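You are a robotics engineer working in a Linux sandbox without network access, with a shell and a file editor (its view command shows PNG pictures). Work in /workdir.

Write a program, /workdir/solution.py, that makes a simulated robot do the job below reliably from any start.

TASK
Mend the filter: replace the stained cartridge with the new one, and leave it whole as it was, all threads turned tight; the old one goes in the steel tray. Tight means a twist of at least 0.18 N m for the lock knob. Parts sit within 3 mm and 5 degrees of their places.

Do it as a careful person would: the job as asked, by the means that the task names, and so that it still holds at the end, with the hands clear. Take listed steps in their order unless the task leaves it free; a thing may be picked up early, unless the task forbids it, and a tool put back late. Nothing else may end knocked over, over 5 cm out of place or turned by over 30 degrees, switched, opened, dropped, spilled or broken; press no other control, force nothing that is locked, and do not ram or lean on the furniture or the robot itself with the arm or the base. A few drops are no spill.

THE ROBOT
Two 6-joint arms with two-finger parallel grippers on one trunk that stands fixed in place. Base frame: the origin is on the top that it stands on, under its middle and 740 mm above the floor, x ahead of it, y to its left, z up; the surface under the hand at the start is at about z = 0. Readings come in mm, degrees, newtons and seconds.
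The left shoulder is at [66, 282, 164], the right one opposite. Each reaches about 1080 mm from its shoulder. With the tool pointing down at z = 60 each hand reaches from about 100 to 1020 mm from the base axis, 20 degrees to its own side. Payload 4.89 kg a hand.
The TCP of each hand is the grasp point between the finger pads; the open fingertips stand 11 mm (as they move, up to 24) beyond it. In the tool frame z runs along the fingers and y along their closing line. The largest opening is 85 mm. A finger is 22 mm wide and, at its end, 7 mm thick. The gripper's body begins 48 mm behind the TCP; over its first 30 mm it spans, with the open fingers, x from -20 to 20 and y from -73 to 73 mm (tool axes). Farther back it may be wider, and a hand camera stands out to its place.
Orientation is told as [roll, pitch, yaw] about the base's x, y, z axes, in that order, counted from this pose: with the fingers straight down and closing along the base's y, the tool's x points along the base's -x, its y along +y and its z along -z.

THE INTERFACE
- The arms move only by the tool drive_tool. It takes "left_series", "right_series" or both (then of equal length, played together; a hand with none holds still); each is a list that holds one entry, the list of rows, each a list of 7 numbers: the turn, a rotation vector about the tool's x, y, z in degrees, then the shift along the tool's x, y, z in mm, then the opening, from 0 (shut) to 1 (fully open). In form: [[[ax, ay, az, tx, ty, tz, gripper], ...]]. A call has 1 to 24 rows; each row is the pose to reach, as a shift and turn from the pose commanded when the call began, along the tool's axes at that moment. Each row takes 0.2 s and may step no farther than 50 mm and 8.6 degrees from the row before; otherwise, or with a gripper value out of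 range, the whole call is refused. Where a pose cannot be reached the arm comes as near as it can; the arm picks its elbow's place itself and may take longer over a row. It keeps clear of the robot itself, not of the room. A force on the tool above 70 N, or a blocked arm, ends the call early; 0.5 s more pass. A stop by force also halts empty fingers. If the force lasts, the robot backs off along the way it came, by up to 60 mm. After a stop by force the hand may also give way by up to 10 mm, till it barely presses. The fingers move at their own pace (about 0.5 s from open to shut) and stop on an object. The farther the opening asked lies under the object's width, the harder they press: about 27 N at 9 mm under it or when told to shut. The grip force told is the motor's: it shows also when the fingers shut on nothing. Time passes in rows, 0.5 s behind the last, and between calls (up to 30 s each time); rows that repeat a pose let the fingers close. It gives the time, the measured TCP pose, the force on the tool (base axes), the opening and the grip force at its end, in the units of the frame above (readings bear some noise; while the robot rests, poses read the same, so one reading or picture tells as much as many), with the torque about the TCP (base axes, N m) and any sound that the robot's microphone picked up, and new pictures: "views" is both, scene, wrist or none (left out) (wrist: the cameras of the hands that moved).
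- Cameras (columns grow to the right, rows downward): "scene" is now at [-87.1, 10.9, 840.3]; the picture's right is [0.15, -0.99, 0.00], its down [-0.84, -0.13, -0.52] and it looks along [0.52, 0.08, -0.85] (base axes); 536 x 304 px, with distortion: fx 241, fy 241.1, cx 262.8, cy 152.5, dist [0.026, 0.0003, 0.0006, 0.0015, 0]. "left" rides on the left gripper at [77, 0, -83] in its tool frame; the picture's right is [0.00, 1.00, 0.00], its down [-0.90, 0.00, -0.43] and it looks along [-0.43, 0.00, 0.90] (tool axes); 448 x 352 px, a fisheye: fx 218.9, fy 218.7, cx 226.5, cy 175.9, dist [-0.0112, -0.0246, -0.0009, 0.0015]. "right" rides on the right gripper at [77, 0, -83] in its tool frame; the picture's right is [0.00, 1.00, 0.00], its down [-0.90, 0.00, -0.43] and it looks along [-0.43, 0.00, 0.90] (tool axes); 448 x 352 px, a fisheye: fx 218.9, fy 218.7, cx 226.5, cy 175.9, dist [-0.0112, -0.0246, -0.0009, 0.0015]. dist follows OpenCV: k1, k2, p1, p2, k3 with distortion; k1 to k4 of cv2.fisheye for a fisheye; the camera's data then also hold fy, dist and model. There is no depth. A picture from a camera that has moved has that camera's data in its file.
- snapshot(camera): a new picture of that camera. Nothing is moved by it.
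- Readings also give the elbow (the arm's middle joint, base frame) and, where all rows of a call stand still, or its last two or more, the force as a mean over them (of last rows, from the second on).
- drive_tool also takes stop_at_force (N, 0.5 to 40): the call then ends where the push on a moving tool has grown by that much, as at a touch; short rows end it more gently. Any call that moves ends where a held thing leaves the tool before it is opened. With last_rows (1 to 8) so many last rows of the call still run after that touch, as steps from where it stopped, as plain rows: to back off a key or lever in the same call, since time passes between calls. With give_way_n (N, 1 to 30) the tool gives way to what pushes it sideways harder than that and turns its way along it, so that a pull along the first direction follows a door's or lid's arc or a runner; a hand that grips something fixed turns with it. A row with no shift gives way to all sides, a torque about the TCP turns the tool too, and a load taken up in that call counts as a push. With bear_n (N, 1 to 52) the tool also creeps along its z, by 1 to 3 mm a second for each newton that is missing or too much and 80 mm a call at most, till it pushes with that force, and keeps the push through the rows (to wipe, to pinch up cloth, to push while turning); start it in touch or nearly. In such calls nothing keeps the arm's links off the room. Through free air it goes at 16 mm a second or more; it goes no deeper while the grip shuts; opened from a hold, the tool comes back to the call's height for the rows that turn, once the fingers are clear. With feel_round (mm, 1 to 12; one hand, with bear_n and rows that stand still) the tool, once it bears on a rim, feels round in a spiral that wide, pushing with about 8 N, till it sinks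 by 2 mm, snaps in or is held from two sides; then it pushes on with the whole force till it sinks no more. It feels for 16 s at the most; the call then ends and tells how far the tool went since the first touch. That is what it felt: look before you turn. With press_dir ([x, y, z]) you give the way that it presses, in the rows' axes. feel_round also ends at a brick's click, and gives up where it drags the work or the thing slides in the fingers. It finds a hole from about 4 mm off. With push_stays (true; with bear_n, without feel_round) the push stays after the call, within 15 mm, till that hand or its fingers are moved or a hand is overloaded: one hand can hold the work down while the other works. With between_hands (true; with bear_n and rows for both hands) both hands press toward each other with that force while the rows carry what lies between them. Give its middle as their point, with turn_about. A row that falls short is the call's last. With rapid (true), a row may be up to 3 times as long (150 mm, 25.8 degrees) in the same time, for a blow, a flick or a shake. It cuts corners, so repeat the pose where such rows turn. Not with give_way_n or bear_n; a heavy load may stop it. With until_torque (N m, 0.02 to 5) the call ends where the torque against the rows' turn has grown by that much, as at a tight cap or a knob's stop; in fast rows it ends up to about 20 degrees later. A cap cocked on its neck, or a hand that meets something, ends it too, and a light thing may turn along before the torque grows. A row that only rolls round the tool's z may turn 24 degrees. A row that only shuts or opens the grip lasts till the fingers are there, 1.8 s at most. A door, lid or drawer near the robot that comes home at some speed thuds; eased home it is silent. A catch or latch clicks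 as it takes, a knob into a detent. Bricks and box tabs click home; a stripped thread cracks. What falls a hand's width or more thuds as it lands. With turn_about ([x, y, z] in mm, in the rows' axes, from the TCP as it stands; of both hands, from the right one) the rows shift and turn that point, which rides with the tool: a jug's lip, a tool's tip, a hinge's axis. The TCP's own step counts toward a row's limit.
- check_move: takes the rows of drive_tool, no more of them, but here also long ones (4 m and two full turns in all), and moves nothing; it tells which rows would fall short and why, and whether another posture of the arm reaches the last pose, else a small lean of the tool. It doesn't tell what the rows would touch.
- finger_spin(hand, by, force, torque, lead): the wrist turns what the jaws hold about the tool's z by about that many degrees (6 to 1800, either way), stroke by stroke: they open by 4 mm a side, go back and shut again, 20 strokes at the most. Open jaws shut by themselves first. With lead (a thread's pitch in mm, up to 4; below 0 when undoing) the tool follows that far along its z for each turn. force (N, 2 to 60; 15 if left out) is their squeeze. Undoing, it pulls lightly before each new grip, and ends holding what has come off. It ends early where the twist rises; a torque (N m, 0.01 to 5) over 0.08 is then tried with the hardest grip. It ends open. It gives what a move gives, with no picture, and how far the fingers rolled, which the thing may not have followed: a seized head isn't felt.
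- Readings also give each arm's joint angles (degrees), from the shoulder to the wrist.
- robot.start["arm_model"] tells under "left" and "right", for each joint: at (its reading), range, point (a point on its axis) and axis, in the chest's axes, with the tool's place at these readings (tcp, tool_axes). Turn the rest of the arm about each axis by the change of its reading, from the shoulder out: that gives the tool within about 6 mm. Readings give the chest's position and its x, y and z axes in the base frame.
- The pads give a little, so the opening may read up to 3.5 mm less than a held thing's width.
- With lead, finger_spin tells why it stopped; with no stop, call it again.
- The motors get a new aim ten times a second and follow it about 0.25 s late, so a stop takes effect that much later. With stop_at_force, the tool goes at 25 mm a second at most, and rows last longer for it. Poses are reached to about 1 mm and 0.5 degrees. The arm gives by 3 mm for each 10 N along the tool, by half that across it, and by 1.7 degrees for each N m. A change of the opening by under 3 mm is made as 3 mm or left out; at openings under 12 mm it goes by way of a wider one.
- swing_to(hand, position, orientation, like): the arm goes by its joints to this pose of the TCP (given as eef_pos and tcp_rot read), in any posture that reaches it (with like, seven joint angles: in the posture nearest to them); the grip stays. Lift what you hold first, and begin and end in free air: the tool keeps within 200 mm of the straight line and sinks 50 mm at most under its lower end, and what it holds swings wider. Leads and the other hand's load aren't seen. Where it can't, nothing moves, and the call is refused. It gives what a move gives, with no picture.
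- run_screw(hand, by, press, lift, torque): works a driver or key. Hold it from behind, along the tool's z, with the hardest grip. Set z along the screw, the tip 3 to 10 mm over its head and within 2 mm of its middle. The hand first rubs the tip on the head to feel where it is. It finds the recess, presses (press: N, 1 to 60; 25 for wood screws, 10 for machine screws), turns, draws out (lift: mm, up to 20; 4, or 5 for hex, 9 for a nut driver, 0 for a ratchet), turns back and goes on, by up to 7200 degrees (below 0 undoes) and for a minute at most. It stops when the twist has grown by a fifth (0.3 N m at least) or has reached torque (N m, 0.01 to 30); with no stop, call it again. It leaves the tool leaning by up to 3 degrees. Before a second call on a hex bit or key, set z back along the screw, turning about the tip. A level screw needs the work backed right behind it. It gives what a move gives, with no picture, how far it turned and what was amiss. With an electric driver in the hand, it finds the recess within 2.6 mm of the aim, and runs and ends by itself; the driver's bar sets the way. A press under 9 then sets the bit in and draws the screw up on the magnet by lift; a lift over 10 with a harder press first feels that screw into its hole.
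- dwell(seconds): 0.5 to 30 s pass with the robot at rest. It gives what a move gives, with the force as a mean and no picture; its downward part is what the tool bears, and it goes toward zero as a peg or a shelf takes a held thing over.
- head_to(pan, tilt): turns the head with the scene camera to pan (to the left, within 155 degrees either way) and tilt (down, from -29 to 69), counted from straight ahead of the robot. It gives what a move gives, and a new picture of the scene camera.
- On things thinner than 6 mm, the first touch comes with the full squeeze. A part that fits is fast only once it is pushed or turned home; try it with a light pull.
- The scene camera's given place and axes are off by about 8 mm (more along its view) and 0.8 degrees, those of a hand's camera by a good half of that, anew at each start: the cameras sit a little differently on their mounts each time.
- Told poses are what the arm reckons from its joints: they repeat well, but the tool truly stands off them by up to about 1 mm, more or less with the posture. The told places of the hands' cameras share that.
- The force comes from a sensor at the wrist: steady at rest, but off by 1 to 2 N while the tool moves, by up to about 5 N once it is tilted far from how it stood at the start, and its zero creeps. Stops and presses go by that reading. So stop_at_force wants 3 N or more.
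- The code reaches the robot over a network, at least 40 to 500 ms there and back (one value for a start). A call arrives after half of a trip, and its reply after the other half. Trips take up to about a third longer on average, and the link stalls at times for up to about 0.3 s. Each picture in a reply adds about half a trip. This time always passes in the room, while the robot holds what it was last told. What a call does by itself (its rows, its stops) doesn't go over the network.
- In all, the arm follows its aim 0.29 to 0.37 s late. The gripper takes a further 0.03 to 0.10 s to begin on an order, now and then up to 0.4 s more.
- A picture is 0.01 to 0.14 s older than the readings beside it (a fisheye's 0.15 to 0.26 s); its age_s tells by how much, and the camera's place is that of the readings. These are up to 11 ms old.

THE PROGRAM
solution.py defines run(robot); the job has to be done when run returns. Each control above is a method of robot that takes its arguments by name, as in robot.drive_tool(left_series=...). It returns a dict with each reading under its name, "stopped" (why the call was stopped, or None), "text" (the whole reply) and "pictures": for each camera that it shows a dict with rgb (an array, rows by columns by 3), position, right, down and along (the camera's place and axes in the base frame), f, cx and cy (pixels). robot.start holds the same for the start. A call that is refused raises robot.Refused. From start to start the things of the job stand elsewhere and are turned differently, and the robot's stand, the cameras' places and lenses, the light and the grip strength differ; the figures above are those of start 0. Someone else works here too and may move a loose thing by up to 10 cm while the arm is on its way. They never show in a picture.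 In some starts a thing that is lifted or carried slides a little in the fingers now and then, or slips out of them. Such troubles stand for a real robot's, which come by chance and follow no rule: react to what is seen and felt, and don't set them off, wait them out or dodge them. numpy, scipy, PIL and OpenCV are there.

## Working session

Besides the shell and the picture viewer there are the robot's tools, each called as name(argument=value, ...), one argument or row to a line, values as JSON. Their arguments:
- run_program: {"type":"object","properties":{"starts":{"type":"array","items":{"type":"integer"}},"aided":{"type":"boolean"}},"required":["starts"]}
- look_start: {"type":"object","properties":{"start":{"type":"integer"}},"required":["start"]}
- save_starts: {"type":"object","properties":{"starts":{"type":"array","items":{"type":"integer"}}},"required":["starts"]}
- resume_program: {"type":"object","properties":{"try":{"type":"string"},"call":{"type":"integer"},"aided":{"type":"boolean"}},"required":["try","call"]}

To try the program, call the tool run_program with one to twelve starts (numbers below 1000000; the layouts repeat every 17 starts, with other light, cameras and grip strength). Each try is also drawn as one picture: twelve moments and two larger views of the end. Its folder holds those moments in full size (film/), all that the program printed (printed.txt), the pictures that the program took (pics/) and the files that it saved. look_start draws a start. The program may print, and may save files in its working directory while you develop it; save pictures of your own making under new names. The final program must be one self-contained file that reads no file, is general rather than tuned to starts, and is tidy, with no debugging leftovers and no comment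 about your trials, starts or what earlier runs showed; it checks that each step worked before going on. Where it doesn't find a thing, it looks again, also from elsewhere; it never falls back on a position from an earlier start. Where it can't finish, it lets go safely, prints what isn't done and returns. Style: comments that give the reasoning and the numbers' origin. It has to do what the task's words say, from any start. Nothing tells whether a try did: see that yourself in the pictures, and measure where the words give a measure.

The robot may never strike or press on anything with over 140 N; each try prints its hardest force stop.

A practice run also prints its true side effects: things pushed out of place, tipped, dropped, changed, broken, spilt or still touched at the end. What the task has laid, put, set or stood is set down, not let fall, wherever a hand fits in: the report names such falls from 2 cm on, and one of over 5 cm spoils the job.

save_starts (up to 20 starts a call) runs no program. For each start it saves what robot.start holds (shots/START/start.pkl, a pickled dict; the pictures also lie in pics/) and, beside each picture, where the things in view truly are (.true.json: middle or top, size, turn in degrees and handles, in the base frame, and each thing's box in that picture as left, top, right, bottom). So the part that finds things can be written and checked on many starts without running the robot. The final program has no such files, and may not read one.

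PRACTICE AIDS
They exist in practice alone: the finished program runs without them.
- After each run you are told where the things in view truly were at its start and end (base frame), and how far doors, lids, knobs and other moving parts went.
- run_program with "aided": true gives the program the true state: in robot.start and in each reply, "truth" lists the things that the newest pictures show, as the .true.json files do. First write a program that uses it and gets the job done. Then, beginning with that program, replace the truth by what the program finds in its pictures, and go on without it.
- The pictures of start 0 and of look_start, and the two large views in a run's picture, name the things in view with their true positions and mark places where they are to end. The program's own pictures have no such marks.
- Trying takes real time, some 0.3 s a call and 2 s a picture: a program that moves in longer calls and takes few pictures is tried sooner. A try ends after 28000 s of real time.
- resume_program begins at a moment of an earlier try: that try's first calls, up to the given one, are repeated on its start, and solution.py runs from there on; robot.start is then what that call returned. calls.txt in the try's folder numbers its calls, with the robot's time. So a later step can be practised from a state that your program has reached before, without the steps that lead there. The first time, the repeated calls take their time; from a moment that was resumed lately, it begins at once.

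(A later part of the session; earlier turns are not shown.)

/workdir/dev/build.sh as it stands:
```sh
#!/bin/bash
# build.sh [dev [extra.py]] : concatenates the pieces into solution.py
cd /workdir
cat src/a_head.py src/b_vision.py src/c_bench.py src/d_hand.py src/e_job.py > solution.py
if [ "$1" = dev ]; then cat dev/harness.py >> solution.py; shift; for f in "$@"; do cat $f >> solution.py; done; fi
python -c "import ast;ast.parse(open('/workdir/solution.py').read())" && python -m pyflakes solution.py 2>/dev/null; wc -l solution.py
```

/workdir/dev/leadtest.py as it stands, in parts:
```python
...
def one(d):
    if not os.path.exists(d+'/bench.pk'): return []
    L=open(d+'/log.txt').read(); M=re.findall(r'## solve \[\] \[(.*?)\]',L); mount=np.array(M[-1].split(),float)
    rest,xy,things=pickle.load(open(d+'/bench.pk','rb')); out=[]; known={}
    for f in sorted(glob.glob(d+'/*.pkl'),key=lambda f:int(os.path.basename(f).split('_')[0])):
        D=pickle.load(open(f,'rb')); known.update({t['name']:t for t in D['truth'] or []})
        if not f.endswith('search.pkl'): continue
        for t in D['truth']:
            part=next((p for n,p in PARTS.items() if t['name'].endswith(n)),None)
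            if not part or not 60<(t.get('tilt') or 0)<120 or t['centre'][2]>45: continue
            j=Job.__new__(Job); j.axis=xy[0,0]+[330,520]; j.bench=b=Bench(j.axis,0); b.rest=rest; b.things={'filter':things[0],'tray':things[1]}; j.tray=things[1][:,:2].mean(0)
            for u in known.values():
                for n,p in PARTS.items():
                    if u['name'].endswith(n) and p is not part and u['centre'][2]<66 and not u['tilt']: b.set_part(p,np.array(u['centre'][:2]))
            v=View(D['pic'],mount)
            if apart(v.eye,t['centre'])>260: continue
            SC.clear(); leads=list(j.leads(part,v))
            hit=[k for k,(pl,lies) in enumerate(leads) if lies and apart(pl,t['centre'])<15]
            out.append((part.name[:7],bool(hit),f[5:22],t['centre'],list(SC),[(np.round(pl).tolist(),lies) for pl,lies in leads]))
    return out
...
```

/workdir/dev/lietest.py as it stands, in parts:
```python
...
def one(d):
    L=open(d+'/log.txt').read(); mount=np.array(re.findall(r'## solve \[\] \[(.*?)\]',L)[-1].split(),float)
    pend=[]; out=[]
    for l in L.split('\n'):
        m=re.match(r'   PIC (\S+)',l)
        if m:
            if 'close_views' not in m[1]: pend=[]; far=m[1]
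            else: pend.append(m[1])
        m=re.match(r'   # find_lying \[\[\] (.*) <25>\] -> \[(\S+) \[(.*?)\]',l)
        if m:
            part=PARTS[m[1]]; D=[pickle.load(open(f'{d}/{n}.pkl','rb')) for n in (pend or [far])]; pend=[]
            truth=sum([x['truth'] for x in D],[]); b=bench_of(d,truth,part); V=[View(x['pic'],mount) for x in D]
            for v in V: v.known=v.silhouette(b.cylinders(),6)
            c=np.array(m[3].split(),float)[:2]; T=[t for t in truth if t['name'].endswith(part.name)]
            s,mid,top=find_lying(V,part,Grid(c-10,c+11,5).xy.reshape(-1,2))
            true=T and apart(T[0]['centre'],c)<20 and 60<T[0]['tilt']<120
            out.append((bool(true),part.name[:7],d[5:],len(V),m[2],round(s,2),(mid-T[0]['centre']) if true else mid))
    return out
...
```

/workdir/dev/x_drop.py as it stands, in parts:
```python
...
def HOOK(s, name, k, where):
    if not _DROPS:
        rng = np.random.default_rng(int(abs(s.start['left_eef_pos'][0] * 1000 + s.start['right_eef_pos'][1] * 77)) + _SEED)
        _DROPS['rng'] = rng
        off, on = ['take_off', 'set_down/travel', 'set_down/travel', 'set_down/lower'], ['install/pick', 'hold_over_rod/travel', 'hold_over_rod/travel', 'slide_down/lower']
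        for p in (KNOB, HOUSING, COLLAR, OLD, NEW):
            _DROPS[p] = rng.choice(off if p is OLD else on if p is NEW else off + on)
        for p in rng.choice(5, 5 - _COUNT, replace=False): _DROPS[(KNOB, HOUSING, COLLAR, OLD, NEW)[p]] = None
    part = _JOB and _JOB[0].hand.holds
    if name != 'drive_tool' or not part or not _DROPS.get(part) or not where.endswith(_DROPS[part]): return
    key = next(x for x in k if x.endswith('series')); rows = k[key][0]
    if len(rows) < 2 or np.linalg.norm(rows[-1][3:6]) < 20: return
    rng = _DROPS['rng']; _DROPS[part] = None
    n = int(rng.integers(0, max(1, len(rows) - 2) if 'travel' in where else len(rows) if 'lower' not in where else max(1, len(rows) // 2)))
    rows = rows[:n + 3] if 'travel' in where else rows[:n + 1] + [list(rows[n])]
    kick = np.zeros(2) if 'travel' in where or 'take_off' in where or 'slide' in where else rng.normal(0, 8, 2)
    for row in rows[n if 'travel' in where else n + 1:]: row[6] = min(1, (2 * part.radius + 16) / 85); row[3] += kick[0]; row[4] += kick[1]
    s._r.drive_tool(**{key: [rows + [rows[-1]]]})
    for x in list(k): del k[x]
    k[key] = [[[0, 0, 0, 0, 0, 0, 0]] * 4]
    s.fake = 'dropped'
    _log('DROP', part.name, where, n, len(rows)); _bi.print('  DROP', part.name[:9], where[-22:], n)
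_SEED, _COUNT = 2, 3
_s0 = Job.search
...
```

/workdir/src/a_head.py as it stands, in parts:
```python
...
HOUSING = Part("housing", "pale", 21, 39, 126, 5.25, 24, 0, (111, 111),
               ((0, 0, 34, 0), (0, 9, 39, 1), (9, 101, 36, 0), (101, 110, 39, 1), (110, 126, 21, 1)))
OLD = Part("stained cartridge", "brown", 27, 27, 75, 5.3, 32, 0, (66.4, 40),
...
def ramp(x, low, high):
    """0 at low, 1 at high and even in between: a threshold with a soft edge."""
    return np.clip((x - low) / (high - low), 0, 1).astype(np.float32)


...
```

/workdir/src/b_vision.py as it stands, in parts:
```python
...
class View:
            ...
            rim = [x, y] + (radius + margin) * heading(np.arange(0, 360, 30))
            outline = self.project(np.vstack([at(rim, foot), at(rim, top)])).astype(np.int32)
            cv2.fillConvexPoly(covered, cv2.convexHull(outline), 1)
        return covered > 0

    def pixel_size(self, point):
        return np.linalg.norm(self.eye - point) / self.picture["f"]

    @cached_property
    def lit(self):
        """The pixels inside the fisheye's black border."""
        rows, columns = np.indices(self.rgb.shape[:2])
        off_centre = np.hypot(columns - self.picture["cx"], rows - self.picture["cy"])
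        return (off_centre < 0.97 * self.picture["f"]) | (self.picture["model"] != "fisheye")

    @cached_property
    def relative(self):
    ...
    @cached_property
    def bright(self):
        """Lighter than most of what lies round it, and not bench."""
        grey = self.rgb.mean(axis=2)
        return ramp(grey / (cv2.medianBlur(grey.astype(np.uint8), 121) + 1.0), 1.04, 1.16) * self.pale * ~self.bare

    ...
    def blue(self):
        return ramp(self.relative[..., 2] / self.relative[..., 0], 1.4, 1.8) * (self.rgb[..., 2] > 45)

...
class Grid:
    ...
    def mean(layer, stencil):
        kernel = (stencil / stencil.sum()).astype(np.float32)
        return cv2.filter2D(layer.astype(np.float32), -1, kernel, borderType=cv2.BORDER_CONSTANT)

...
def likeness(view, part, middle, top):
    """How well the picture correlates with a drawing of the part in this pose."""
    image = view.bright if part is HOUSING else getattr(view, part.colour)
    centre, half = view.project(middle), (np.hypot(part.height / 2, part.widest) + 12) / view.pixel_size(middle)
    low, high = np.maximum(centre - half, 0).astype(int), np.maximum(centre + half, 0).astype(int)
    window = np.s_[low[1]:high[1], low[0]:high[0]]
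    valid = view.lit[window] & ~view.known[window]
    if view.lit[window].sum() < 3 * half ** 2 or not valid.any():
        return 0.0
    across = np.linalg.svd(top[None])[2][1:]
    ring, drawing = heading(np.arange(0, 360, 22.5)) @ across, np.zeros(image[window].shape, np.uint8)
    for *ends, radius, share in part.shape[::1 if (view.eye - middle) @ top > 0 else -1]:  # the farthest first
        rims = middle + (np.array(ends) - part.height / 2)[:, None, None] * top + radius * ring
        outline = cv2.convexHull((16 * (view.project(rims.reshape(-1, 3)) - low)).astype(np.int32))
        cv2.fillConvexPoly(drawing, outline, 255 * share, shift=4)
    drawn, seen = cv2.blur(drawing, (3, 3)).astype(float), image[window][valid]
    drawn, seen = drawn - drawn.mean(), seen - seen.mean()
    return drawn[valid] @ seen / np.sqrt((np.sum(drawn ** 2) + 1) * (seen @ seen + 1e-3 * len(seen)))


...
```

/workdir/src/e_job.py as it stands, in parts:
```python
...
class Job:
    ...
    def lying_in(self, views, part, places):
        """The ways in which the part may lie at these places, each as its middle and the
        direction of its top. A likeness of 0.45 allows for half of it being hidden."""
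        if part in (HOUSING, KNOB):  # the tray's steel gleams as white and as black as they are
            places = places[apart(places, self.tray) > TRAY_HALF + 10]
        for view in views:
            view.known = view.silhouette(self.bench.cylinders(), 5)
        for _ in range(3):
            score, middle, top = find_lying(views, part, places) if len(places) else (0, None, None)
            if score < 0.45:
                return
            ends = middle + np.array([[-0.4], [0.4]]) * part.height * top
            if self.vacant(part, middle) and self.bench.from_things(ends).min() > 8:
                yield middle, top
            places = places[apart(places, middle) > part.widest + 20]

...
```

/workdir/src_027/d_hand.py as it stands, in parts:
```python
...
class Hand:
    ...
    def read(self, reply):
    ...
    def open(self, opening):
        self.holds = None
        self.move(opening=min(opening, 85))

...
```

View /tmp/b.png

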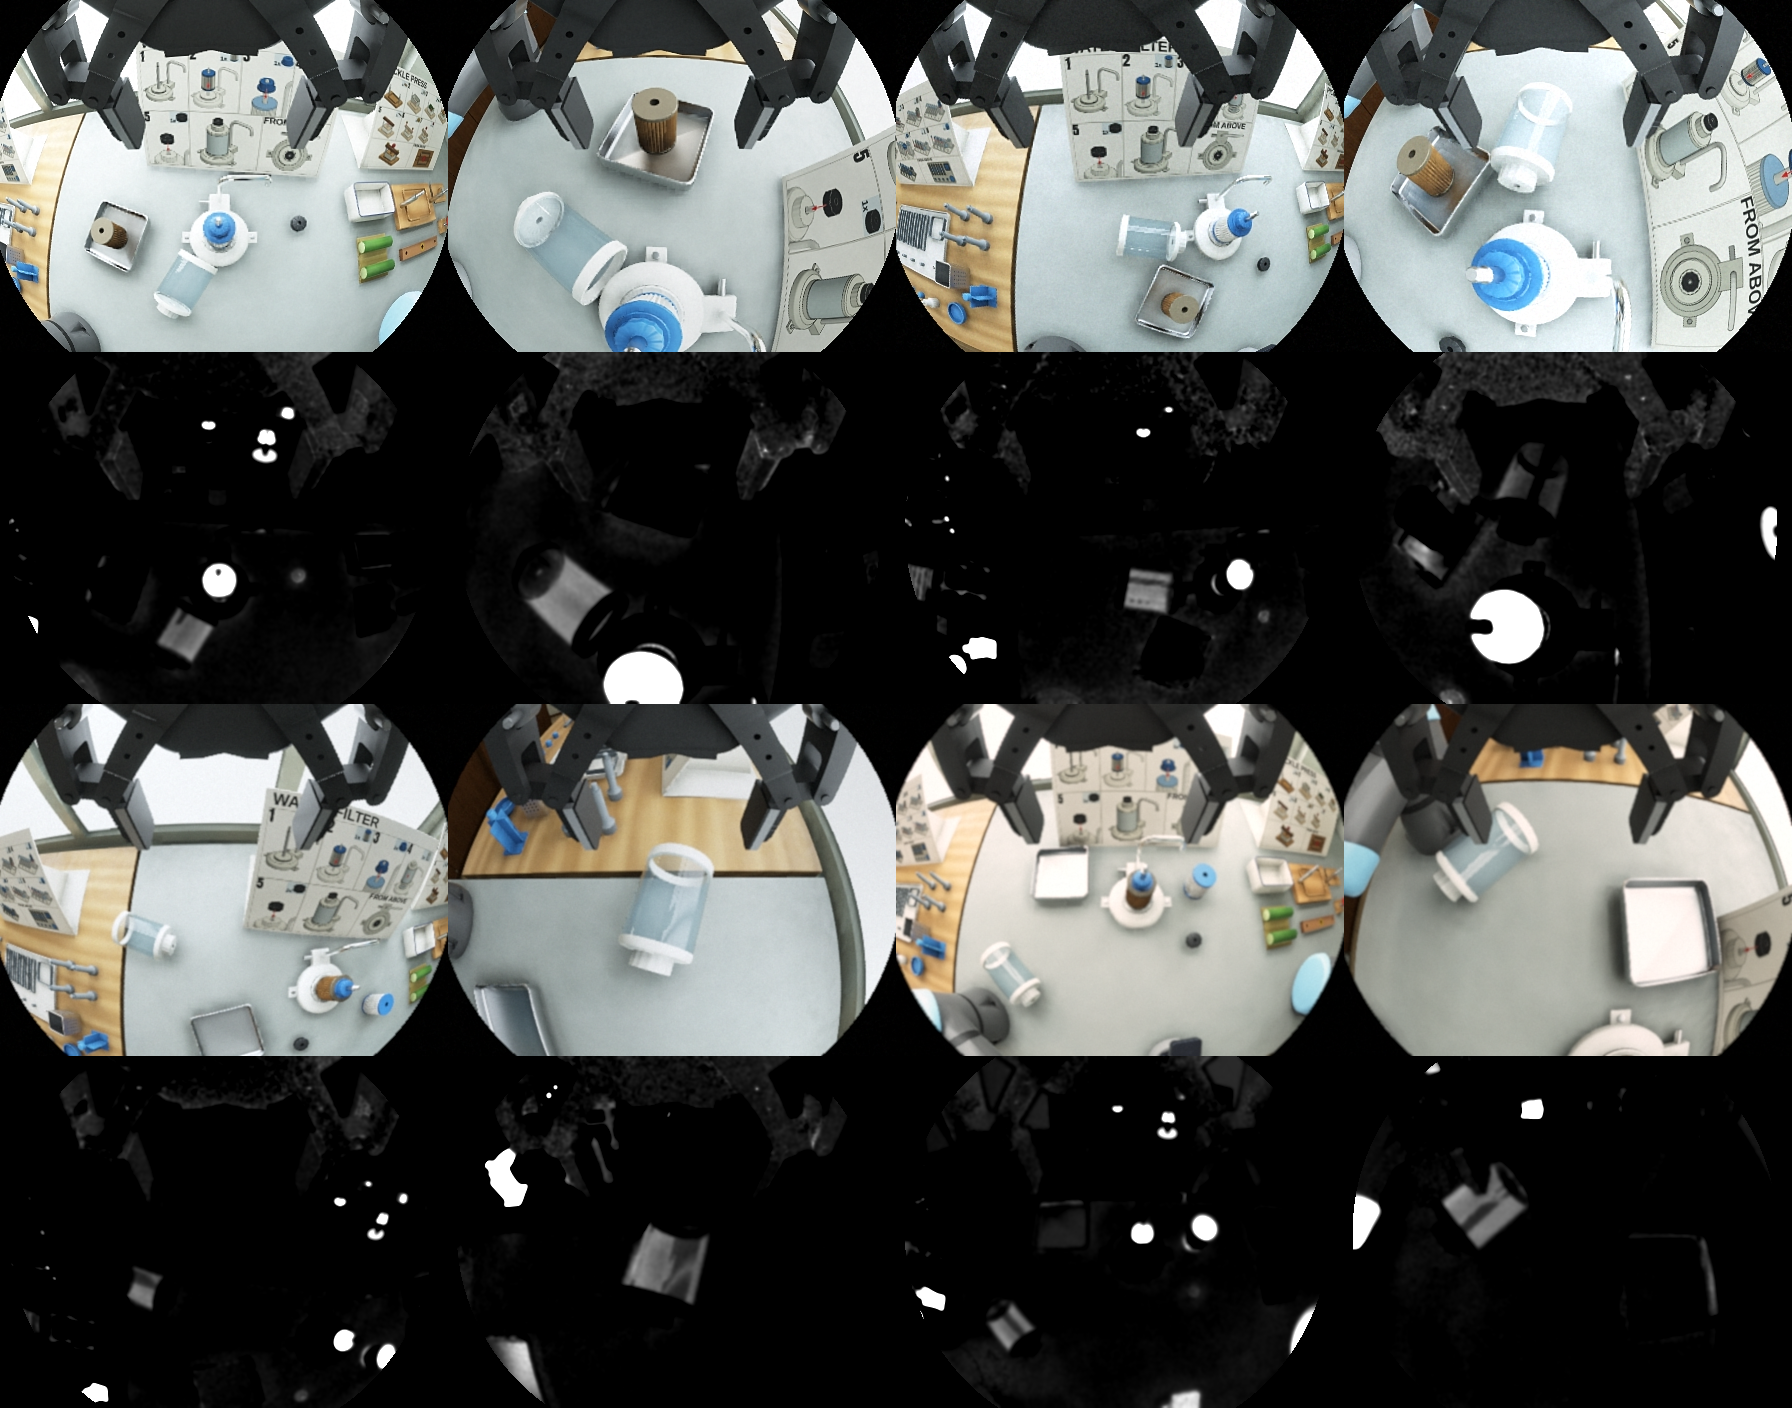

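```bash
cd /workdir && python - <<'E'
def rep(a,b):
    global s
    assert s.count(a)==1,(a,s.count(a)); s=s.replace(a,b)
p='src/b_vision.py'; s=open(p).read()
i=s.index('    def bright(self)'); k=s.index('    @cached_property',i)
s=s[:i]+'''    def glazed(self):
        """The housing's two colours: 1 for its white ends, which are lighter than most of what
        lies round them, and -1 for its clear tube, which adds a tenth or two of blue."""
        grey, colour = self.rgb.mean(axis=2), cv2.GaussianBlur(self.relative, (0, 0), 1.4)
        ends = ramp(grey / (cv2.medianBlur(grey.astype(np.uint8), 121) + 1.0), 1.04, 1.16) * self.pale
        blueness = colour[..., 2] / colour[..., 0]
        tube = ramp(blueness, 1.04, 1.11) * ramp(blueness, 1.4, 1.3) * ramp(colour[..., 2], 0.6, 0.7)
        return ends * ~self.bare - tube

'''+s[k:]
rep("view.bright if","view.glazed if")
rep("np.zeros(image[window].shape, np.uint8)","np.zeros(image[window].shape, np.float32)")
rep("cv2.fillConvexPoly(drawing, outline, 255 * share, shift=4)","cv2.fillConvexPoly(drawing, outline, share, shift=4)")
rep("drawn, seen = cv2.blur(drawing, (3, 3)).astype(float), image[window][valid]","drawn, seen = cv2.blur(drawing, (3, 3)), image[window][valid]")
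rep("(np.sum(drawn ** 2) + 1)","(np.sum(drawn ** 2) + 1e-3)")
open(p,'w').write(s)
p='src/a_head.py'; s=open(p).read()
rep("(9, 101, 36, 0)","(9, 101, 36, -1)")
open(p,'w').write(s)
E
export OMP_NUM_THREADS=1; nproc
sed -i 's/part=PARTS\[m\[1\]\]; D=/part=PARTS[m[1]]\n            if os.environ.get("P","") not in part.name: pend=[]; continue\n            D=/' dev/lietest.py
sed -i 's/if not part or not 60/if not part or os.environ.get("P","") not in part.name or not 60/' dev/leadtest.py
P=housing python dev/lietest.py 'runs/02[4567]_*'; P=housing python dev/leadtest.py 'runs/025_start0' runs/025_start12 runs/026_start11 runs/027_start9 | sed 's/np.float[0-9]*//g' | cut -c1-190
```

```text
1
False housing 024_start1 1 0.31 0.34 [ 469.3 -322.1   39. ]
True housing 025_start12 3 0.39 0.54 [-0.5 -2.3  0. ]
True housing 025_start0 3 0.62 0.6 [-1.   0.2  0. ]
housing False 026_start11/49_ec [252.0, 138.0, 38.0] [(0.51), (0.25)] [([275.0, 130.0], True)]
housing True 025_start0/13_eco [177.0, 322.0, 39.0] [(0.54), (0.46), (0.41)] [([185.0, 334.0], True)]
housing True 025_start12/20_ec [476.0, 453.0, 39.0] [(0.48), (0.37)] [([413.0, 149.0], False), ([476.0, 449.0], True)]
housing True 025_start12/51_ec [476.0, 453.0, 39.0] [(0.61), (0.5), (0.5)] [([393.0, 182.0], False), ([475.0, 450.0], True), ([454.0, 457.0], True)]
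housing True 026_start11/39_ec [252.0, 138.0, 38.0] [(0.67), (0.25)] [([364.0, 191.0], False), ([257.0, 134.0], True)]
housing True 026_start11/46_ec [252.0, 138.0, 38.0] [(0.53), (0.47), (0.47)] [([410.0, 146.0], False), ([260.0, 140.0], True)]
housing True 026_start11/58_ec [252.0, 138.0, 38.0] [(0.7), (0.3)] [([441.0, -11.0], False), ([254.0, 136.0], True)]
housing True 026_start11/62_ec [252.0, 138.0, 38.0] [(0.66), (0.65), (0.65)] [([317.0, 165.0], False), ([253.0, 137.0], True), ([253.0, 138.0], True), ([253.0, 138.0], True)]
housing True 026_start11/69_ec [252.0, 138.0, 38.0] [(0.7), (0.46), (0.46)] [([253.0, 137.0], True)]
housing True 026_start11/72_ec [252.0, 138.0, 38.0] [(0.61), (0.49), (0.49)] [([429.0, 6.0], False), ([258.0, 134.0], True)]
housing True 027_start9/39_eco [347.0, 228.0, 39.0] [(0.64), (0.53), (0.37)] [([385.0, 150.0], False), ([346.0, 231.0], True), ([335.0, 238.0], True)]
```

```bash
cd /workdir && sed -i 's/A likeness of 0.45 allows/A likeness of 0.42 allows/; s/if score < 0.45:/if score < 0.42:/' src/e_job.py && python - <<'E'
p='dev/x_drop.py'; s=open(p).read()
s=s.replace("['take_off', 'set_down/travel', 'set_down/travel', 'set_down/lower'], ['install/pick', 'hold_over_rod/travel', 'hold_over_rod/travel', 'slide_down/lower']","['take_off', 'set_down/put/travel', 'set_down/put/lower', 'set_down/put/lower'], ['install/pick/lift', 'install/pick/lift', 'hold_over_rod/travel', 'slide_down/lower']")
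s=s.replace("_SEED, _COUNT = 2, 3","_SEED, _COUNT = 3, 3")
open(p,'w').write(s)
E
dev/build.sh dev dev/x_drop.py
```

```text
1519 solution.py
```

run_program(
  starts=[9,2,15,12,1,3,5,13],
  aided=true,
)

```text
start 9: the program ran to its end; ended at 1108 s after 523 calls; force stops 0; side effects: filter old was dropped, not set down; picture: runs/028_start9/film.png
truly, at the start (base frame, mm): new cartridge middle [440.0, -77.0, 38.0], turned -98.0 degrees; filter housing middle [355.0, 70.0, 87.0], turned -90.0 degrees; lock knob middle [355.0, 70.0, 159.0], turned -90.0 degrees; stained cartridge middle [355.0, 70.0, 70.0], turned -90.0 degrees; filter scrap top [213.0, 180.0, 4.0], turned -116.0 degrees; leaflet middle [591.0, 184.0, 133.0], turned -87.0 degrees; enamel dish middle [415.0, -305.0, 25.0], turned -90.0 degrees; cucumber piece middle [306.0, -305.0, 21.0], turned -90.0 degrees
truly, at the end (base frame, mm): 
  DROP housing remove/take_off 3
Trying again: the housing slipped out of the fingers.
  DROP stained c ard/set_down/put/lower 2
Trying again: the stained cartridge slipped out of the fingers.
  found stained c [209. 181.  38.] None TRUE [209.0, 180.0, 42.0] tilt 0
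Trying again: the new cartridge slipped out of the fingers.
  found new cartr [461. -86.  38.] None TRUE [461.0, -86.0, 38.0] tilt 0
Trying again: the new cartridge slipped out of the fingers.
  found new cartr [ 430. -122.   27.] [0.7 0.8 0. ] TRUE [430.0, -123.0, 27.0] tilt 90
  found new cartr [ 205. -151.   27.] [-1.  -0.1  0. ] TRUE [204.0, -153.0, 27.0] tilt 90
  found new cartr [414. -82.  38.] None TRUE [415.0, -82.0, 38.0] tilt 180
  DROP sealing c stall/slide_down/lower 2
Trying again: the sealing collar slipped out of the fingers.
Done: the filter is whole and tight, with the new cartridge in it and the old one in the tray.

start 2: the program ran to its end; ended at 827 s after 390 calls; force stops 0; side effects: filter old was dropped, not set down; picture: runs/028_start2/film.png
truly, at the start (base frame, mm): new cartridge middle [379.0, -68.0, 38.0], turned -26.0 degrees; filter housing middle [355.0, 70.0, 87.0], turned -90.0 degrees; lock knob middle [355.0, 70.0, 159.0], turned -90.0 degrees; stained cartridge middle [355.0, 70.0, 70.0], turned -90.0 degrees; filter scrap top [409.0, 236.0, 4.0], turned -94.0 degrees; leaflet middle [596.0, 151.0, 133.0], turned -89.0 degrees; steel tray middle [409.0, 236.0, 14.0], turned -94.0 degrees; enamel dish middle [415.0, -305.0, 25.0], turned -90.0 degrees
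truly, at the end (base frame, mm): new cartridge middle [355.0, 70.0, 70.0], turned -25.0 degrees; filter housing middle [355.0, 71.0, 87.0], turned -90.0 degrees; lock knob middle [355.0, 70.0, 159.0], turned -130.0 degrees; stained cartridge middle [403.0, 238.0, 42.0], turned -92.0 degrees; filter scrap top [409.0, 236.0, 4.0], turned -94.0 degrees; steel tray middle [409.0, 236.0, 14.0], turned -94.0 degrees; leaflet middle [596.0, 151.0, 133.0], turned -89.0 degrees; leaflet middle [614.0, -520.0, 133.0], turned -90.0 degrees; enamel dish middle [415.0, -305.0, 25.0], turned -90.0 degrees; press frame middle [395.0, -520.0, 62.0], turned -90.0 degrees; cucumber piece middle [306.0, -305.0, 21.0], turned -90.0 degrees; cucumber piece middle [244.0, -305.0, 21.0], turned -90.0 degrees
  DROP sealing c ark/set_down/put/lower 4
Trying again: the sealing collar slipped out of the fingers.
  found sealing c [ 294. -150.    9.] None TRUE [294.0, -149.0, 9.0] tilt 0
  DROP stained c ard/set_down/put/lower 2
Trying again: the stained cartridge slipped out of the fingers.
  found stained c [403. 238.  38.] None TRUE [403.0, 238.0, 42.0] tilt 0
  DROP lock knob install/pick/lift 5
Trying again: the lock knob slipped out of the fingers.
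  found lock knob [263. -50.   9.] None TRUE [264.0, -49.0, 9.0] tilt 0
Done: the filter is whole and tight, with the new cartridge in it and the old one in the tray.

start 15: the program ran to its end; ended at 810 s after 382 calls; force stops 0; side effects: none; picture: runs/028_start15/film.png
truly, at the start (base frame, mm): new cartridge middle [351.0, -66.0, 38.0], turned -72.0 degrees; filter housing middle [355.0, 70.0, 87.0], turned -90.0 degrees; lock knob middle [355.0, 70.0, 159.0], turned -90.0 degrees; stained cartridge middle [355.0, 70.0, 70.0], turned -90.0 degrees; filter scrap top [318.0, 220.0, 4.0], turned -80.0 degrees; leaflet middle [566.0, 171.0, 133.0], turned -88.0 degrees; enamel dish middle [415.0, -305.0, 25.0], turned -90.0 degrees; cup peg middle [385.0, 600.0, 48.0], turned 90.0 degrees; cucumber piece middle [306.0, -305.0, 21.0], turned -90.0 degrees
truly, at the end (base frame, mm): new cartridge middle [351.0, -66.0, 38.0], turned -72.0 degrees; filter housing middle [187.0, -207.0, 38.0], turned -12.0 degrees; sealing collar middle [355.0, 70.0, 116.0], turned -90.0 degrees; lock knob middle [267.0, -13.0, 9.0], turned -85.0 degrees; stained cartridge middle [355.0, 70.0, 70.0], turned -90.0 degrees; filter scrap top [318.0, 220.0, 4.0], turned -80.0 degrees; cucumber piece middle [245.0, -305.0, 21.0], turned -91.0 degrees; cucumber piece middle [306.0, -305.0, 21.0], turned -90.0 degrees; bamboo board middle [275.0, -305.0, 5.0], turned -90.0 degrees; enamel dish middle [415.0, -305.0, 25.0], turned -90.0 degrees; press frame middle [395.0, -520.0, 62.0], turned -90.0 degrees; leaflet middle [614.0, -520.0, 133.0], turned -90.0 degrees; yoke bar middle [260.0, -520.0, 8.0], turned -90.0 degrees
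Trying again: the lock knob slipped out of the fingers.
  found lock knob [267. -12.   9.] None TRUE [267.0, -13.0, 9.0] tilt 0
Trying again: the housing slipped out of the fingers.
  found housing [ 155. -175.   39.] [0.2 1.  0. ] TRUE [176.0, -194.0, 39.0] tilt 90
Trying again: the fallen housing isn't between the fingers.
  found housing [ 187. -186.   39.] [0.2 1.  0. ] TRUE [185.0, -198.0, 39.0] tilt 90
Trying again: the fallen housing isn't between the fingers.
  found housing [ 159. -194.   39.] [ 1.  -0.2  0. ] TRUE [187.0, -207.0, 38.0] tilt 90
Stopped: no way to grip the fallen housing is clear. Not done: take off the housing; check the camera on the housing; take off the sealing collar; put the stained cartridge in the steel tray; put in the new cartridge; press on the sealing collar; put on the housing; screw the lock knob tight.

start 12: the program ran to its end; ended at 944 s after 428 calls; force stops 0; side effects: filter old was dropped, not set down; picture: runs/028_start12/film.png
truly, at the start (base frame, mm): new cartridge middle [279.0, -79.0, 38.0], turned 43.0 degrees; filter housing middle [355.0, 70.0, 87.0], turned -90.0 degrees; lock knob middle [355.0, 70.0, 159.0], turned -90.0 degrees; stained cartridge middle [355.0, 70.0, 70.0], turned -90.0 degrees; filter scrap top [263.0, 280.0, 4.0], turned -75.0 degrees; leaflet middle [572.0, 24.0, 133.0], turned -99.0 degrees
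truly, at the end (base frame, mm): 
  DROP stained c ard/set_down/put/lower 7
Trying again: the stained cartridge slipped out of the fingers.
  found stained c [264. 279.  38.] None TRUE [264.0, 279.0, 42.0] tilt 0
  DROP new cartr install/pick/lift 2
Trying again: the new cartridge slipped out of the fingers.
  found new cartr [ 327. -112.   27.] [-0.8  0.5  0. ] TRUE [327.0, -112.0, 27.0] tilt 90
  found new cartr [233. -87.  38.] None TRUE [233.0, -87.0, 38.0] tilt 180
  DROP housing install/pick/lift 7
Trying again: the housing slipped out of the fingers.
  found housing [435. 339.  63.] None TRUE [435.0, 339.0, 63.0] tilt 0
Done: the filter is whole and tight, with the new cartridge in it and the old one in the tray.

start 1: the program ran to its end; ended at 824 s after 410 calls; force stops 0; side effects: none; picture: runs/028_start1/film.png
truly, at the start (base frame, mm): new cartridge middle [207.0, 19.0, 38.0], turned 9.0 degrees; filter housing middle [355.0, 70.0, 87.0], turned -90.0 degrees; lock knob middle [355.0, 70.0, 159.0], turned -90.0 degrees; stained cartridge middle [355.0, 70.0, 70.0], turned -90.0 degrees; filter scrap top [339.0, 294.0, 4.0], turned -83.0 degrees; leaflet middle [569.0, 208.0, 133.0], turned -93.0 degrees; steel tray middle [339.0, 294.0, 14.0], turned -83.0 degrees
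truly, at the end (base frame, mm): new cartridge middle [355.0, 70.0, 70.0], turned 12.0 degrees; filter housing middle [356.0, 70.0, 87.0], turned -90.0 degrees; lock knob middle [529.0, 19.0, 12.0], turned 45.0 degrees; stained cartridge middle [330.0, 294.0, 42.0], turned -90.0 degrees; filter scrap top [339.0, 294.0, 4.0], turned -83.0 degrees; leaflet middle [569.0, 208.0, 133.0], turned -93.0 degrees; leaflet middle [614.0, -520.0, 133.0], turned -90.0 degrees; steel tray middle [339.0, 294.0, 14.0], turned -83.0 degrees; enamel dish middle [415.0, -305.0, 25.0], turned -90.0 degrees; press frame middle [395.0, -520.0, 62.0], turned -90.0 degrees; cucumber piece middle [306.0, -305.0, 21.0], turned -90.0 degrees
  DROP housing ark/set_down/put/lower 1
Trying again: the housing slipped out of the fingers.
  found housing [204. 146.  63.] None TRUE [203.0, 146.0, 63.0] tilt 0
  DROP new cartr install/pick/lift 0
Trying again: the new cartridge slipped out of the fingers.
  found new cartr [208.  17.  38.] None TRUE [208.0, 18.0, 38.0] tilt 0
Trying again: the sealing collar slipped out of the fingers.
  found sealing c [401. -94.   9.] None TRUE [400.0, -94.0, 9.0] tilt 0
  DROP lock knob install/pick/lift 2
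Trying again: the lock knob slipped out of the fingers.
  found lock knob [289. -74.   9.] None TRUE [289.0, -73.0, 9.0] tilt 0
Trying again: the lock knob slipped out of the fingers.
  found lock knob [500.  53.  16.] [ 0.8 -0.6  0. ] TRUE [529.0, 19.0, 12.0] tilt 180
Stopped: no way to grip the fallen lock knob is clear. Not done: screw the lock knob tight.

start 3: the program ran to its end; ended at 997 s after 595 calls; force stops 0; side effects: none; picture: runs/028_start3/film.png
truly, at the start (base frame, mm): new cartridge middle [309.0, 360.0, 38.0], turned 13.0 degrees; filter housing middle [355.0, 570.0, 87.0], turned -90.0 degrees; lock knob middle [355.0, 570.0, 159.0], turned -90.0 degrees; stained cartridge middle [355.0, 570.0, 70.0], turned -90.0 degrees; filter scrap top [227.0, 651.0, 4.0], turned -94.0 degrees; press frame middle [395.0, -20.0, 62.0], turned -90.0 degrees; leaflet middle [614.0, -20.0, 133.0], turned -90.0 degrees; leaflet middle [606.0, 493.0, 133.0], turned -91.0 degrees; enamel dish middle [415.0, 195.0, 25.0], turned -90.0 degrees; yoke bar middle [260.0, -20.0, 8.0], turned -90.0 degrees; cucumber piece middle [306.0, 195.0, 21.0], turned -90.0 degrees; cucumber piece middle [244.0, 195.0, 21.0], turned -90.0 degrees; bamboo board middle [275.0, 195.0, 5.0], turned -90.0 degrees; steel tray middle [227.0, 651.0, 14.0], turned -94.0 degrees
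truly, at the end (base frame, mm): new cartridge middle [355.0, 570.0, 70.0], turned 172.0 degrees; filter housing middle [355.0, 570.0, 87.0], turned -91.0 degrees; lock knob middle [355.0, 570.0, 159.0], turned 169.0 degrees; stained cartridge middle [226.0, 654.0, 42.0], turned -90.0 degrees; filter scrap top [227.0, 651.0, 4.0], turned -94.0 degrees; steel tray middle [227.0, 651.0, 14.0], turned -94.0 degrees; leaflet middle [606.0, 493.0, 133.0], turned -91.0 degrees; press frame middle [395.0, -20.0, 62.0], turned -90.0 degrees; leaflet middle [614.0, -20.0, 133.0], turned -90.0 degrees; enamel dish middle [415.0, 195.0, 25.0], turned -90.0 degrees; yoke bar middle [260.0, -20.0, 8.0], turned -90.0 degrees; cucumber piece middle [306.0, 195.0, 21.0], turned -90.0 degrees; cucumber piece middle [244.0, 195.0, 21.0], turned -90.0 degrees; bamboo board middle [275.0, 195.0, 5.0], turned -90.0 degrees
  DROP housing ark/set_down/put/lower 6
Trying again: the housing slipped out of the fingers.
  found housing [335. 820.  63.] None TRUE [335.0, 819.0, 63.0] tilt 0
  DROP new cartr install/pick/lift 6
Trying again: the new cartridge slipped out of the fingers.
  found new cartr [369. 361.  27.] [-1. -0.  0.] TRUE [369.0, 361.0, 27.0] tilt 90
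  found new cartr [122. 815.  27.] [-0.5  0.8  0. ] TRUE [121.0, 815.0, 27.0] tilt 90
  found new cartr [176. 867.  38.] None TRUE [175.0, 868.0, 38.0] tilt 0
  DROP lock knob install/pick/lift 0
Trying again: the lock knob slipped out of the fingers.
  found lock knob [415. 719.   9.] None TRUE [414.0, 720.0, 9.0] tilt 0
Done: the filter is whole and tight, with the new cartridge in it and the old one in the tray.

start 5: the program ran to its end; ended at 700 s after 409 calls; force stops 0; side effects: none; picture: runs/028_start5/film.png
truly, at the start (base frame, mm): new cartridge middle [218.0, 384.0, 38.0], turned -166.0 degrees; filter housing middle [305.0, 520.0, 87.0], turned -90.0 degrees; lock knob middle [305.0, 520.0, 159.0], turned -90.0 degrees; stained cartridge middle [305.0, 520.0, 70.0], turned -90.0 degrees; filter scrap top [227.0, 688.0, 4.0], turned -106.0 degrees; leaflet middle [528.0, 583.0, 133.0], turned -81.0 degrees; leaflet middle [564.0, -70.0, 133.0], turned -90.0 degrees; enamel dish middle [365.0, 145.0, 25.0], turned -90.0 degrees; press frame middle [345.0, -70.0, 62.0], turned -90.0 degrees; cucumber piece middle [256.0, 145.0, 21.0], turned -90.0 degrees
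truly, at the end (base frame, mm): new cartridge middle [306.0, 520.0, 70.0], turned -159.0 degrees; filter housing middle [304.0, 520.0, 87.0], turned -90.0 degrees; lock knob middle [305.0, 520.0, 159.0], turned -175.0 degrees; stained cartridge middle [224.0, 690.0, 42.0], turned -90.0 degrees; filter scrap top [227.0, 688.0, 4.0], turned -106.0 degrees; leaflet middle [528.0, 583.0, 133.0], turned -81.0 degrees; steel tray middle [227.0, 688.0, 14.0], turned -106.0 degrees; leaflet middle [564.0, -70.0, 133.0], turned -90.0 degrees; enamel dish middle [365.0, 145.0, 25.0], turned -90.0 degrees; press frame middle [345.0, -70.0, 62.0], turned -90.0 degrees; cucumber piece middle [256.0, 145.0, 21.0], turned -90.0 degrees; cucumber piece middle [194.0, 145.0, 21.0], turned -90.0 degrees
  DROP new cartr stall/slide_down/lower 5
Trying again: the new cartridge slipped out of the fingers.
  DROP sealing c stall/slide_down/lower 1
Trying again: the sealing collar slipped out of the fingers.
  DROP housing stall/slide_down/lower 0
Trying again: the housing slipped out of the fingers.
Done: the filter is whole and tight, with the new cartridge in it and the old one in the tray.

start 13: the program ran to its end; ended at 878 s after 491 calls; force stops 0; side effects: filter old was dropped, not set down; picture: runs/028_start13/film.png
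truly, at the start (base frame, mm): new cartridge middle [220.0, 316.0, 38.0], turned 166.0 degrees; filter housing middle [305.0, 470.0, 87.0], turned -90.0 degrees; sealing collar middle [305.0, 470.0, 116.0], turned -90.0 degrees; lock knob middle [305.0, 470.0, 159.0], turned -90.0 degrees; stained cartridge middle [305.0, 470.0, 70.0], turned -90.0 degrees; filter scrap top [263.0, 671.0, 4.0], turned -55.0 degrees; chopstick cup middle [180.0, 1070.0, 40.0], turned -90.0 degrees; cup peg middle [270.0, 1075.0, 48.0], turned 90.0 degrees; cup peg middle [335.0, 1075.0, 48.0], turned 90.0 degrees; cup peg middle [270.0, 1000.0, 48.0], turned 90.0 degrees; cup divider middle [150.0, 985.0, 47.0], turned -90.0 degrees; scourer dish middle [80.0, 1075.0, 14.0], turned 90.0 degrees; cup peg middle [335.0, 1000.0, 48.0], turned 90.0 degrees; enamel dish middle [365.0, 95.0, 25.0], turned -90.0 degrees; cucumber piece middle [256.0, 95.0, 21.0], turned -90.0 degrees; leaflet middle [564.0, -120.0, 133.0], turned -90.0 degrees
truly, at the end (base frame, mm): new cartridge middle [305.0, 470.0, 70.0], turned 1.0 degrees; filter housing middle [305.0, 471.0, 87.0], turned -99.0 degrees; lock knob middle [305.0, 470.0, 159.0], turned -151.0 degrees; stained cartridge middle [259.0, 671.0, 42.0], turned -90.0 degrees; filter scrap top [263.0, 671.0, 4.0], turned -55.0 degrees; leaflet middle [528.0, 611.0, 133.0], turned -82.0 degrees; steel tray middle [263.0, 671.0, 14.0], turned -55.0 degrees; leaflet middle [564.0, -120.0, 133.0], turned -90.0 degrees; press frame middle [345.0, -120.0, 62.0], turned -90.0 degrees; enamel dish middle [365.0, 95.0, 25.0], turned -90.0 degrees; cucumber piece middle [256.0, 95.0, 21.0], turned -90.0 degrees; yoke bar middle [210.0, -120.0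, 8.0], turned -90.0 degrees; cucumber piece middle [194.0, 95.0, 21.0], turned -90.0 degrees; bamboo board middle [225.0, 95.0, 5.0], turned -90.0 degrees
  DROP lock knob ark/set_down/put/lower 2
Trying again: the lock knob slipped out of the fingers.
  found lock knob [356. 586.   9.] None TRUE [359.0, 586.0, 9.0] tilt 0
Trying again: the housing slipped out of the fingers.
  found housing [119. 791.  63.] None TRUE [119.0, 792.0, 63.0] tilt 0
  DROP stained c ard/set_down/put/lower 0
Trying again: the stained cartridge slipped out of the fingers.
  found stained c [259. 670.  38.] None TRUE [259.0, 671.0, 42.0] tilt 0
  DROP sealing c install/pick/lift 6
Trying again: the sealing collar slipped out of the fingers.
  found sealing c [267. 248.   9.] None TRUE [267.0, 247.0, 9.0] tilt 0
Done: the filter is whole and tight, with the new cartridge in it and the old one in the tray.
```

```bash
cd /workdir && awk '/housing slipped/{f=1} f' runs/028_start15/log.txt | grep "PIC\|find_lying\|grip\|PRINT" | cut -c1-210 | grep -v can_reach | head -50; ls runs/028_start15/*.pkl | tail -22 | tr '\n' ' '; ls runs/028_start1/*.pkl | tail -8
```

```text
PRINT Trying again: the housing slipped out of the fingers.
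   PIC 18_ecover-stand_up-_search-search new:[351, -66, 38] filter:[176, -194, 39]/tilt90 sealing:[355, 70, 116] lock:[267, -13, 9] stained:[355, 70, 70]
   # find_lying [[] housing <424>] -> [0.57 [ 177.25 -189.61   39.  ] [-0.19 -0.98  0.  ]]
   PIC 19__up-_search-search-close_views new:[351, -66, 38] filter:[176, -194, 39]/tilt90 sealing:[355, 70, 116] lock:[267, -13, 9] stained:[355, 70, 70]
   PIC 20__up-_search-search-close_views new:[351, -66, 38] filter:[176, -194, 39]/tilt90 sealing:[355, 70, 116] lock:[267, -13, 9] stained:[355, 70, 70]
   # find_lying [[] housing <25>] -> [0.43 [ 155.07 -174.72   39.  ] [0.24 0.97 0.  ]]
PRINT   found housing [ 155. -175.   39.] [0.2 1.  0. ] TRUE [176.0, -194.0, 39.0] tilt 90
 158 recover/stand_up/turn_over/shift_fallen/grip_fallen/come_to/travel t=347.4 p=[187.7, -45.6, 240.4] r=[-0.1, 38.0, 75.8] F=[-0.1, -0.2, -0.7] M=0.02 w=64.4   
 159 recover/stand_up/turn_over/shift_fallen/grip_fallen/come_to/lower t=356.1 p=[187.3, -45.3, 49.2] r=[0.1, 37.9, 75.9] F=[0.3, 0.0, -0.5] M=0.01 w=64.4   
 160 recover/stand_up/turn_over/shift_fallen/grip_fallen t=360.1 p=[170.7, -113.7, 49.1] r=[0.0, 37.8, 75.8] F=[0.4, -0.2, -0.7] M=-0.02 w=64.4   
 161 recover/stand_up/turn_over/shift_fallen/grip_fallen/grip t=362.3 p=[170.6, -113.7, 48.6] r=[0.1, 37.7, 75.9] F=[0.6, -0.3, -0.8] M=-0.03 w=4.0   
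 162 recover/stand_up/turn_over/shift_fallen/grip_fallen/open t=363.9 p=[170.7, -113.7, 48.8] r=[0.0, 38.0, 75.8] F=[0.6, -0.4, -0.5] M=-0.04 w=64.0   
 163 recover/stand_up/turn_over/shift_fallen/grip_fallen t=365.4 p=[187.3, -45.8, 48.8] r=[0.1, 38.1, 75.9] F=[0.4, -0.7, -0.3] M=-0.03 w=64.0   
PRINT Trying again: the fallen housing isn't between the fingers.
   PIC 21_ecover-stand_up-_search-search new:[351, -66, 38] filter:[185, -198, 39]/tilt90 sealing:[355, 70, 116] lock:[267, -13, 9] stained:[355, 70, 70]
   # find_lying [[] housing <298>] -> [0.59 [ 174.42 -296.98   39.  ] [-0.09  1.    0.  ]]
   # find_lying [[] housing <253>] -> [0.59 [ 187.51 -183.66   39.  ] [0.27 0.96 0.  ]]
   PIC 22__up-_search-search-close_views new:[351, -66, 38] filter:[185, -198, 39]/tilt90 sealing:[355, 70, 116] lock:[267, -13, 9] stained:[355, 70, 70]
   PIC 23__up-_search-search-close_views new:[351, -66, 38] filter:[185, -198, 39]/tilt90 lock:[267, -13, 9] stained:[355, 70, 70]
   # find_lying [[] housing <25>] -> [0.51 [ 187.32 -186.15   39.  ] [0.22 0.97 0.  ]]
PRINT   found housing [ 187. -186.   39.] [0.2 1.  0. ] TRUE [185.0, -198.0, 39.0] tilt 90
 199 recover/stand_up/turn_over/shift_fallen/grip_fallen/come_to/travel t=428.9 p=[187.8, -183.1, 239.5] r=[0.0, -0.3, 89.8] F=[-0.6, -0.1, -0.9] M=-0.01 w=85.2   
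 200 recover/stand_up/turn_over/shift_fallen/grip_fallen/come_to/travel t=431.2 p=[216.8, -56.5, 240.4] r=[0.0, 38.1, 77.1] F=[0.5, -0.3, -0.5] M=-0.02 w=64.0   
 201 recover/stand_up/turn_over/shift_fallen/grip_fallen/come_to/lower t=439.8 p=[217.0, -56.9, 49.3] r=[0.1, 38.0, 77.2] F=[0.9, 0.0, 0.2] M=-0.04 w=64.0   
 202 recover/stand_up/turn_over/shift_fallen/grip_fallen t=443.7 p=[201.8, -124.4, 49.4] r=[0.0, 37.9, 77.2] F=[0.5, 0.0, -0.5] M=-0.02 w=64.0   
 203 recover/stand_up/turn_over/shift_fallen/grip_fallen/grip t=445.8 p=[201.8, -124.5, 49.3] r=[0.1, 37.9, 77.2] F=[0.1, -0.3, -0.6] M=0.01 w=0.0   
 204 recover/stand_up/turn_over/shift_fallen/grip_fallen/open t=447.4 p=[201.7, -124.5, 49.3] r=[0.1, 37.9, 77.2] F=[0.4, -0.2, -0.7] M=-0.01 w=64.8   
 205 recover/stand_up/turn_over/shift_fallen/grip_fallen t=449.0 p=[216.7, -57.2, 49.1] r=[0.1, 38.0, 77.2] F=[0.3, -0.6, -0.3] M=-0.01 w=64.8   
PRINT Trying again: the fallen housing isn't between the fingers.
   PIC 24_ecover-stand_up-_search-search new:[351, -66, 38] filter:[187, -207, 38]/tilt90 sealing:[355, 70, 116] lock:[267, -13, 9] stained:[355, 70, 70]
   # find_lying [[] housing <313>] -> [0.61 [ 173.4  -301.75   39.  ] [0.04 1.   0.  ]]
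   # find_lying [[] housing <261>] -> [0.58 [ 190.02 -190.59   39.  ] [0.23 0.97 0.  ]]
   PIC 25__up-_search-search-close_views new:[351, -66, 38] filter:[187, -207, 38]/tilt90 sealing:[355, 70, 116] lock:[267, -13, 9] stained:[355, 70, 70]
   PIC 26__up-_search-search-close_views new:[351, -66, 38] filter:[187, -207, 38]/tilt90 sealing:[355, 70, 116] lock:[267, -13, 9] stained:[355, 70, 70]
   # find_lying [[] housing <25>] -> [0.41 [ 187.55 -204.04   39.  ] [-0.21 -0.98  0.  ]]
   # find_lying [[] housing <172>] -> [0.47 [ 166.88 -331.78   39.  ] [-0.99 -0.16  0.  ]]
   PIC 27_ecover-stand_up-_search-search new:[351, -66, 38] filter:[187, -207, 38]/tilt90 sealing:[355, 70, 116] lock:[267, -13, 9] stained:[355, 70, 70] steel:[318, 220, 14]
   # find_lying [[] housing <200>] -> [0.52 [399.27 511.14  39.  ] [-0.05 -1.    0.  ]]
   # find_lying [[] housing <155>] -> [0.51 [394.08 512.72  39.  ] [ 0.07 -1.    0.  ]]
   # find_lying [[] housing <154>] -> [0.46 [496.23  61.95  39.  ] [0.16 0.99 0.  ]]
   PIC 28__up-_search-search-close_views new:[351, -66, 38] filter:[187, -207, 38]/tilt90 sealing:[355, 70, 116] lock:[267, -13, 9] stained:[355, 70, 70] steel:[318, 220, 14]
   # find_lying [[] housing <25>] -> [0.39 [509.29  50.42  39.  ] [0.15 0.99 0.  ]]
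   PIC 29_ecover-stand_up-_search-search new:[351, -66, 38] filter:[187, -207, 38]/tilt90 sealing:[355, 70, 116] lock:[267, -13, 9] stained:[355, 70, 70] steel:[318, 220, 14]
   # find_lying [[] housing <148>] -> [0.40 [451.39 169.63  39.  ] [ 0.87 -0.5   0.  ]]
   PIC 30_ecover-stand_up-_search-search new:[351, -66, 38] filter:[187, -207, 38]/tilt90 sealing:[355, 70, 116] lock:[267, -13, 9] stained:[355, 70, 70]
   PIC 31__up-_search-search-close_views new:[351, -66, 38] filter:[187, -207, 38]/tilt90 sealing:[355, 70, 116] lock:[267, -13, 9] stained:[355, 70, 70] steel:[318, 220, 14]
   PIC 32__up-_search-search-close_views new:[351, -66, 38] filter:[187, -207, 38]/tilt90 sealing:[355, 70, 116] lock:[267, -13, 9] stained:[355, 70, 70] steel:[318, 220, 14]
   PIC 33__up-_search-search-close_views new:[351, -66, 38] filter:[187, -207, 38]/tilt90 sealing:[355, 70, 116] lock:[267, -13, 9] stained:[355, 70, 70] steel:[318, 220, 14]
   # find_lying [[] housing <361>] -> [0.41 [ 461.63 -281.96   39.  ] [-0.96 -0.27  0.  ]]
   PIC 34_ecover-stand_up-_search-search new:[351, -66, 38] filter:[187, -207, 38]/tilt90 sealing:[355, 70, 116] lock:[267, -13, 9] stained:[355, 70, 70]
runs/028_start15/28__up-_search-search-close_views.pkl runs/028_start15/29_ecover-stand_up-_search-search.pkl runs/028_start15/30_ecover-stand_up-_search-search.pkl runs/028_start15/31__up-_search-search-close_views.pkl runs/028_start15/32__up-_search-search-close_views.pkl runs/028_start15/33__up-_search-search-close_views.pkl runs/028_start15/34_ecover-stand_up-_search-search.pkl runs/028_start15/35__up-_search-search-close_views.pkl runs/028_start15/36__up-_search-search-close_views.pkl runs/028_start15/37_ecover-stand_up-_search-search.pkl runs/028_start15/38__up-_search-search-close_views.pkl runs/028_start15/39__up-_search-search-close_views.pkl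 runs/028_start15/40__up-_search-search-close_views.pkl runs/028_start15/41_ecover-stand_up-_search-search.pkl runs/028_start15/42_ecover-stand_up-_search-search.pkl runs/028_start15/43_ecover-stand_up-_search-search.pkl runs/028_start15/44_ecover-stand_up-_search-search.pkl runs/028_start15/45__up-_search-search-close_views.pkl runs/028_start15/46__up-_search-search-close_views.pkl runs/028_start15/47__up-_search-search-close_views.pkl runs/028_start15/48__up-_search-search-close_views.pkl runs/028_start15/49__up-_search-search-close_views.pkl runs/028_start1/58__up-_search-search-close_views.pkl
runs/028_start1/59_install-pick-locate.pkl
runs/028_start1/60_install-pick-close_in-approach.pkl
runs/028_start1/61_install-pick-close_in.pkl
runs/028_start1/62_ecover-stand_up-_search-search.pkl
runs/028_start1/63_ecover-stand_up-_search-search.pkl
runs/028_start1/64__up-_search-search-close_views.pkl
runs/028_start1/65__up-_search-search-close_views.pkl
```

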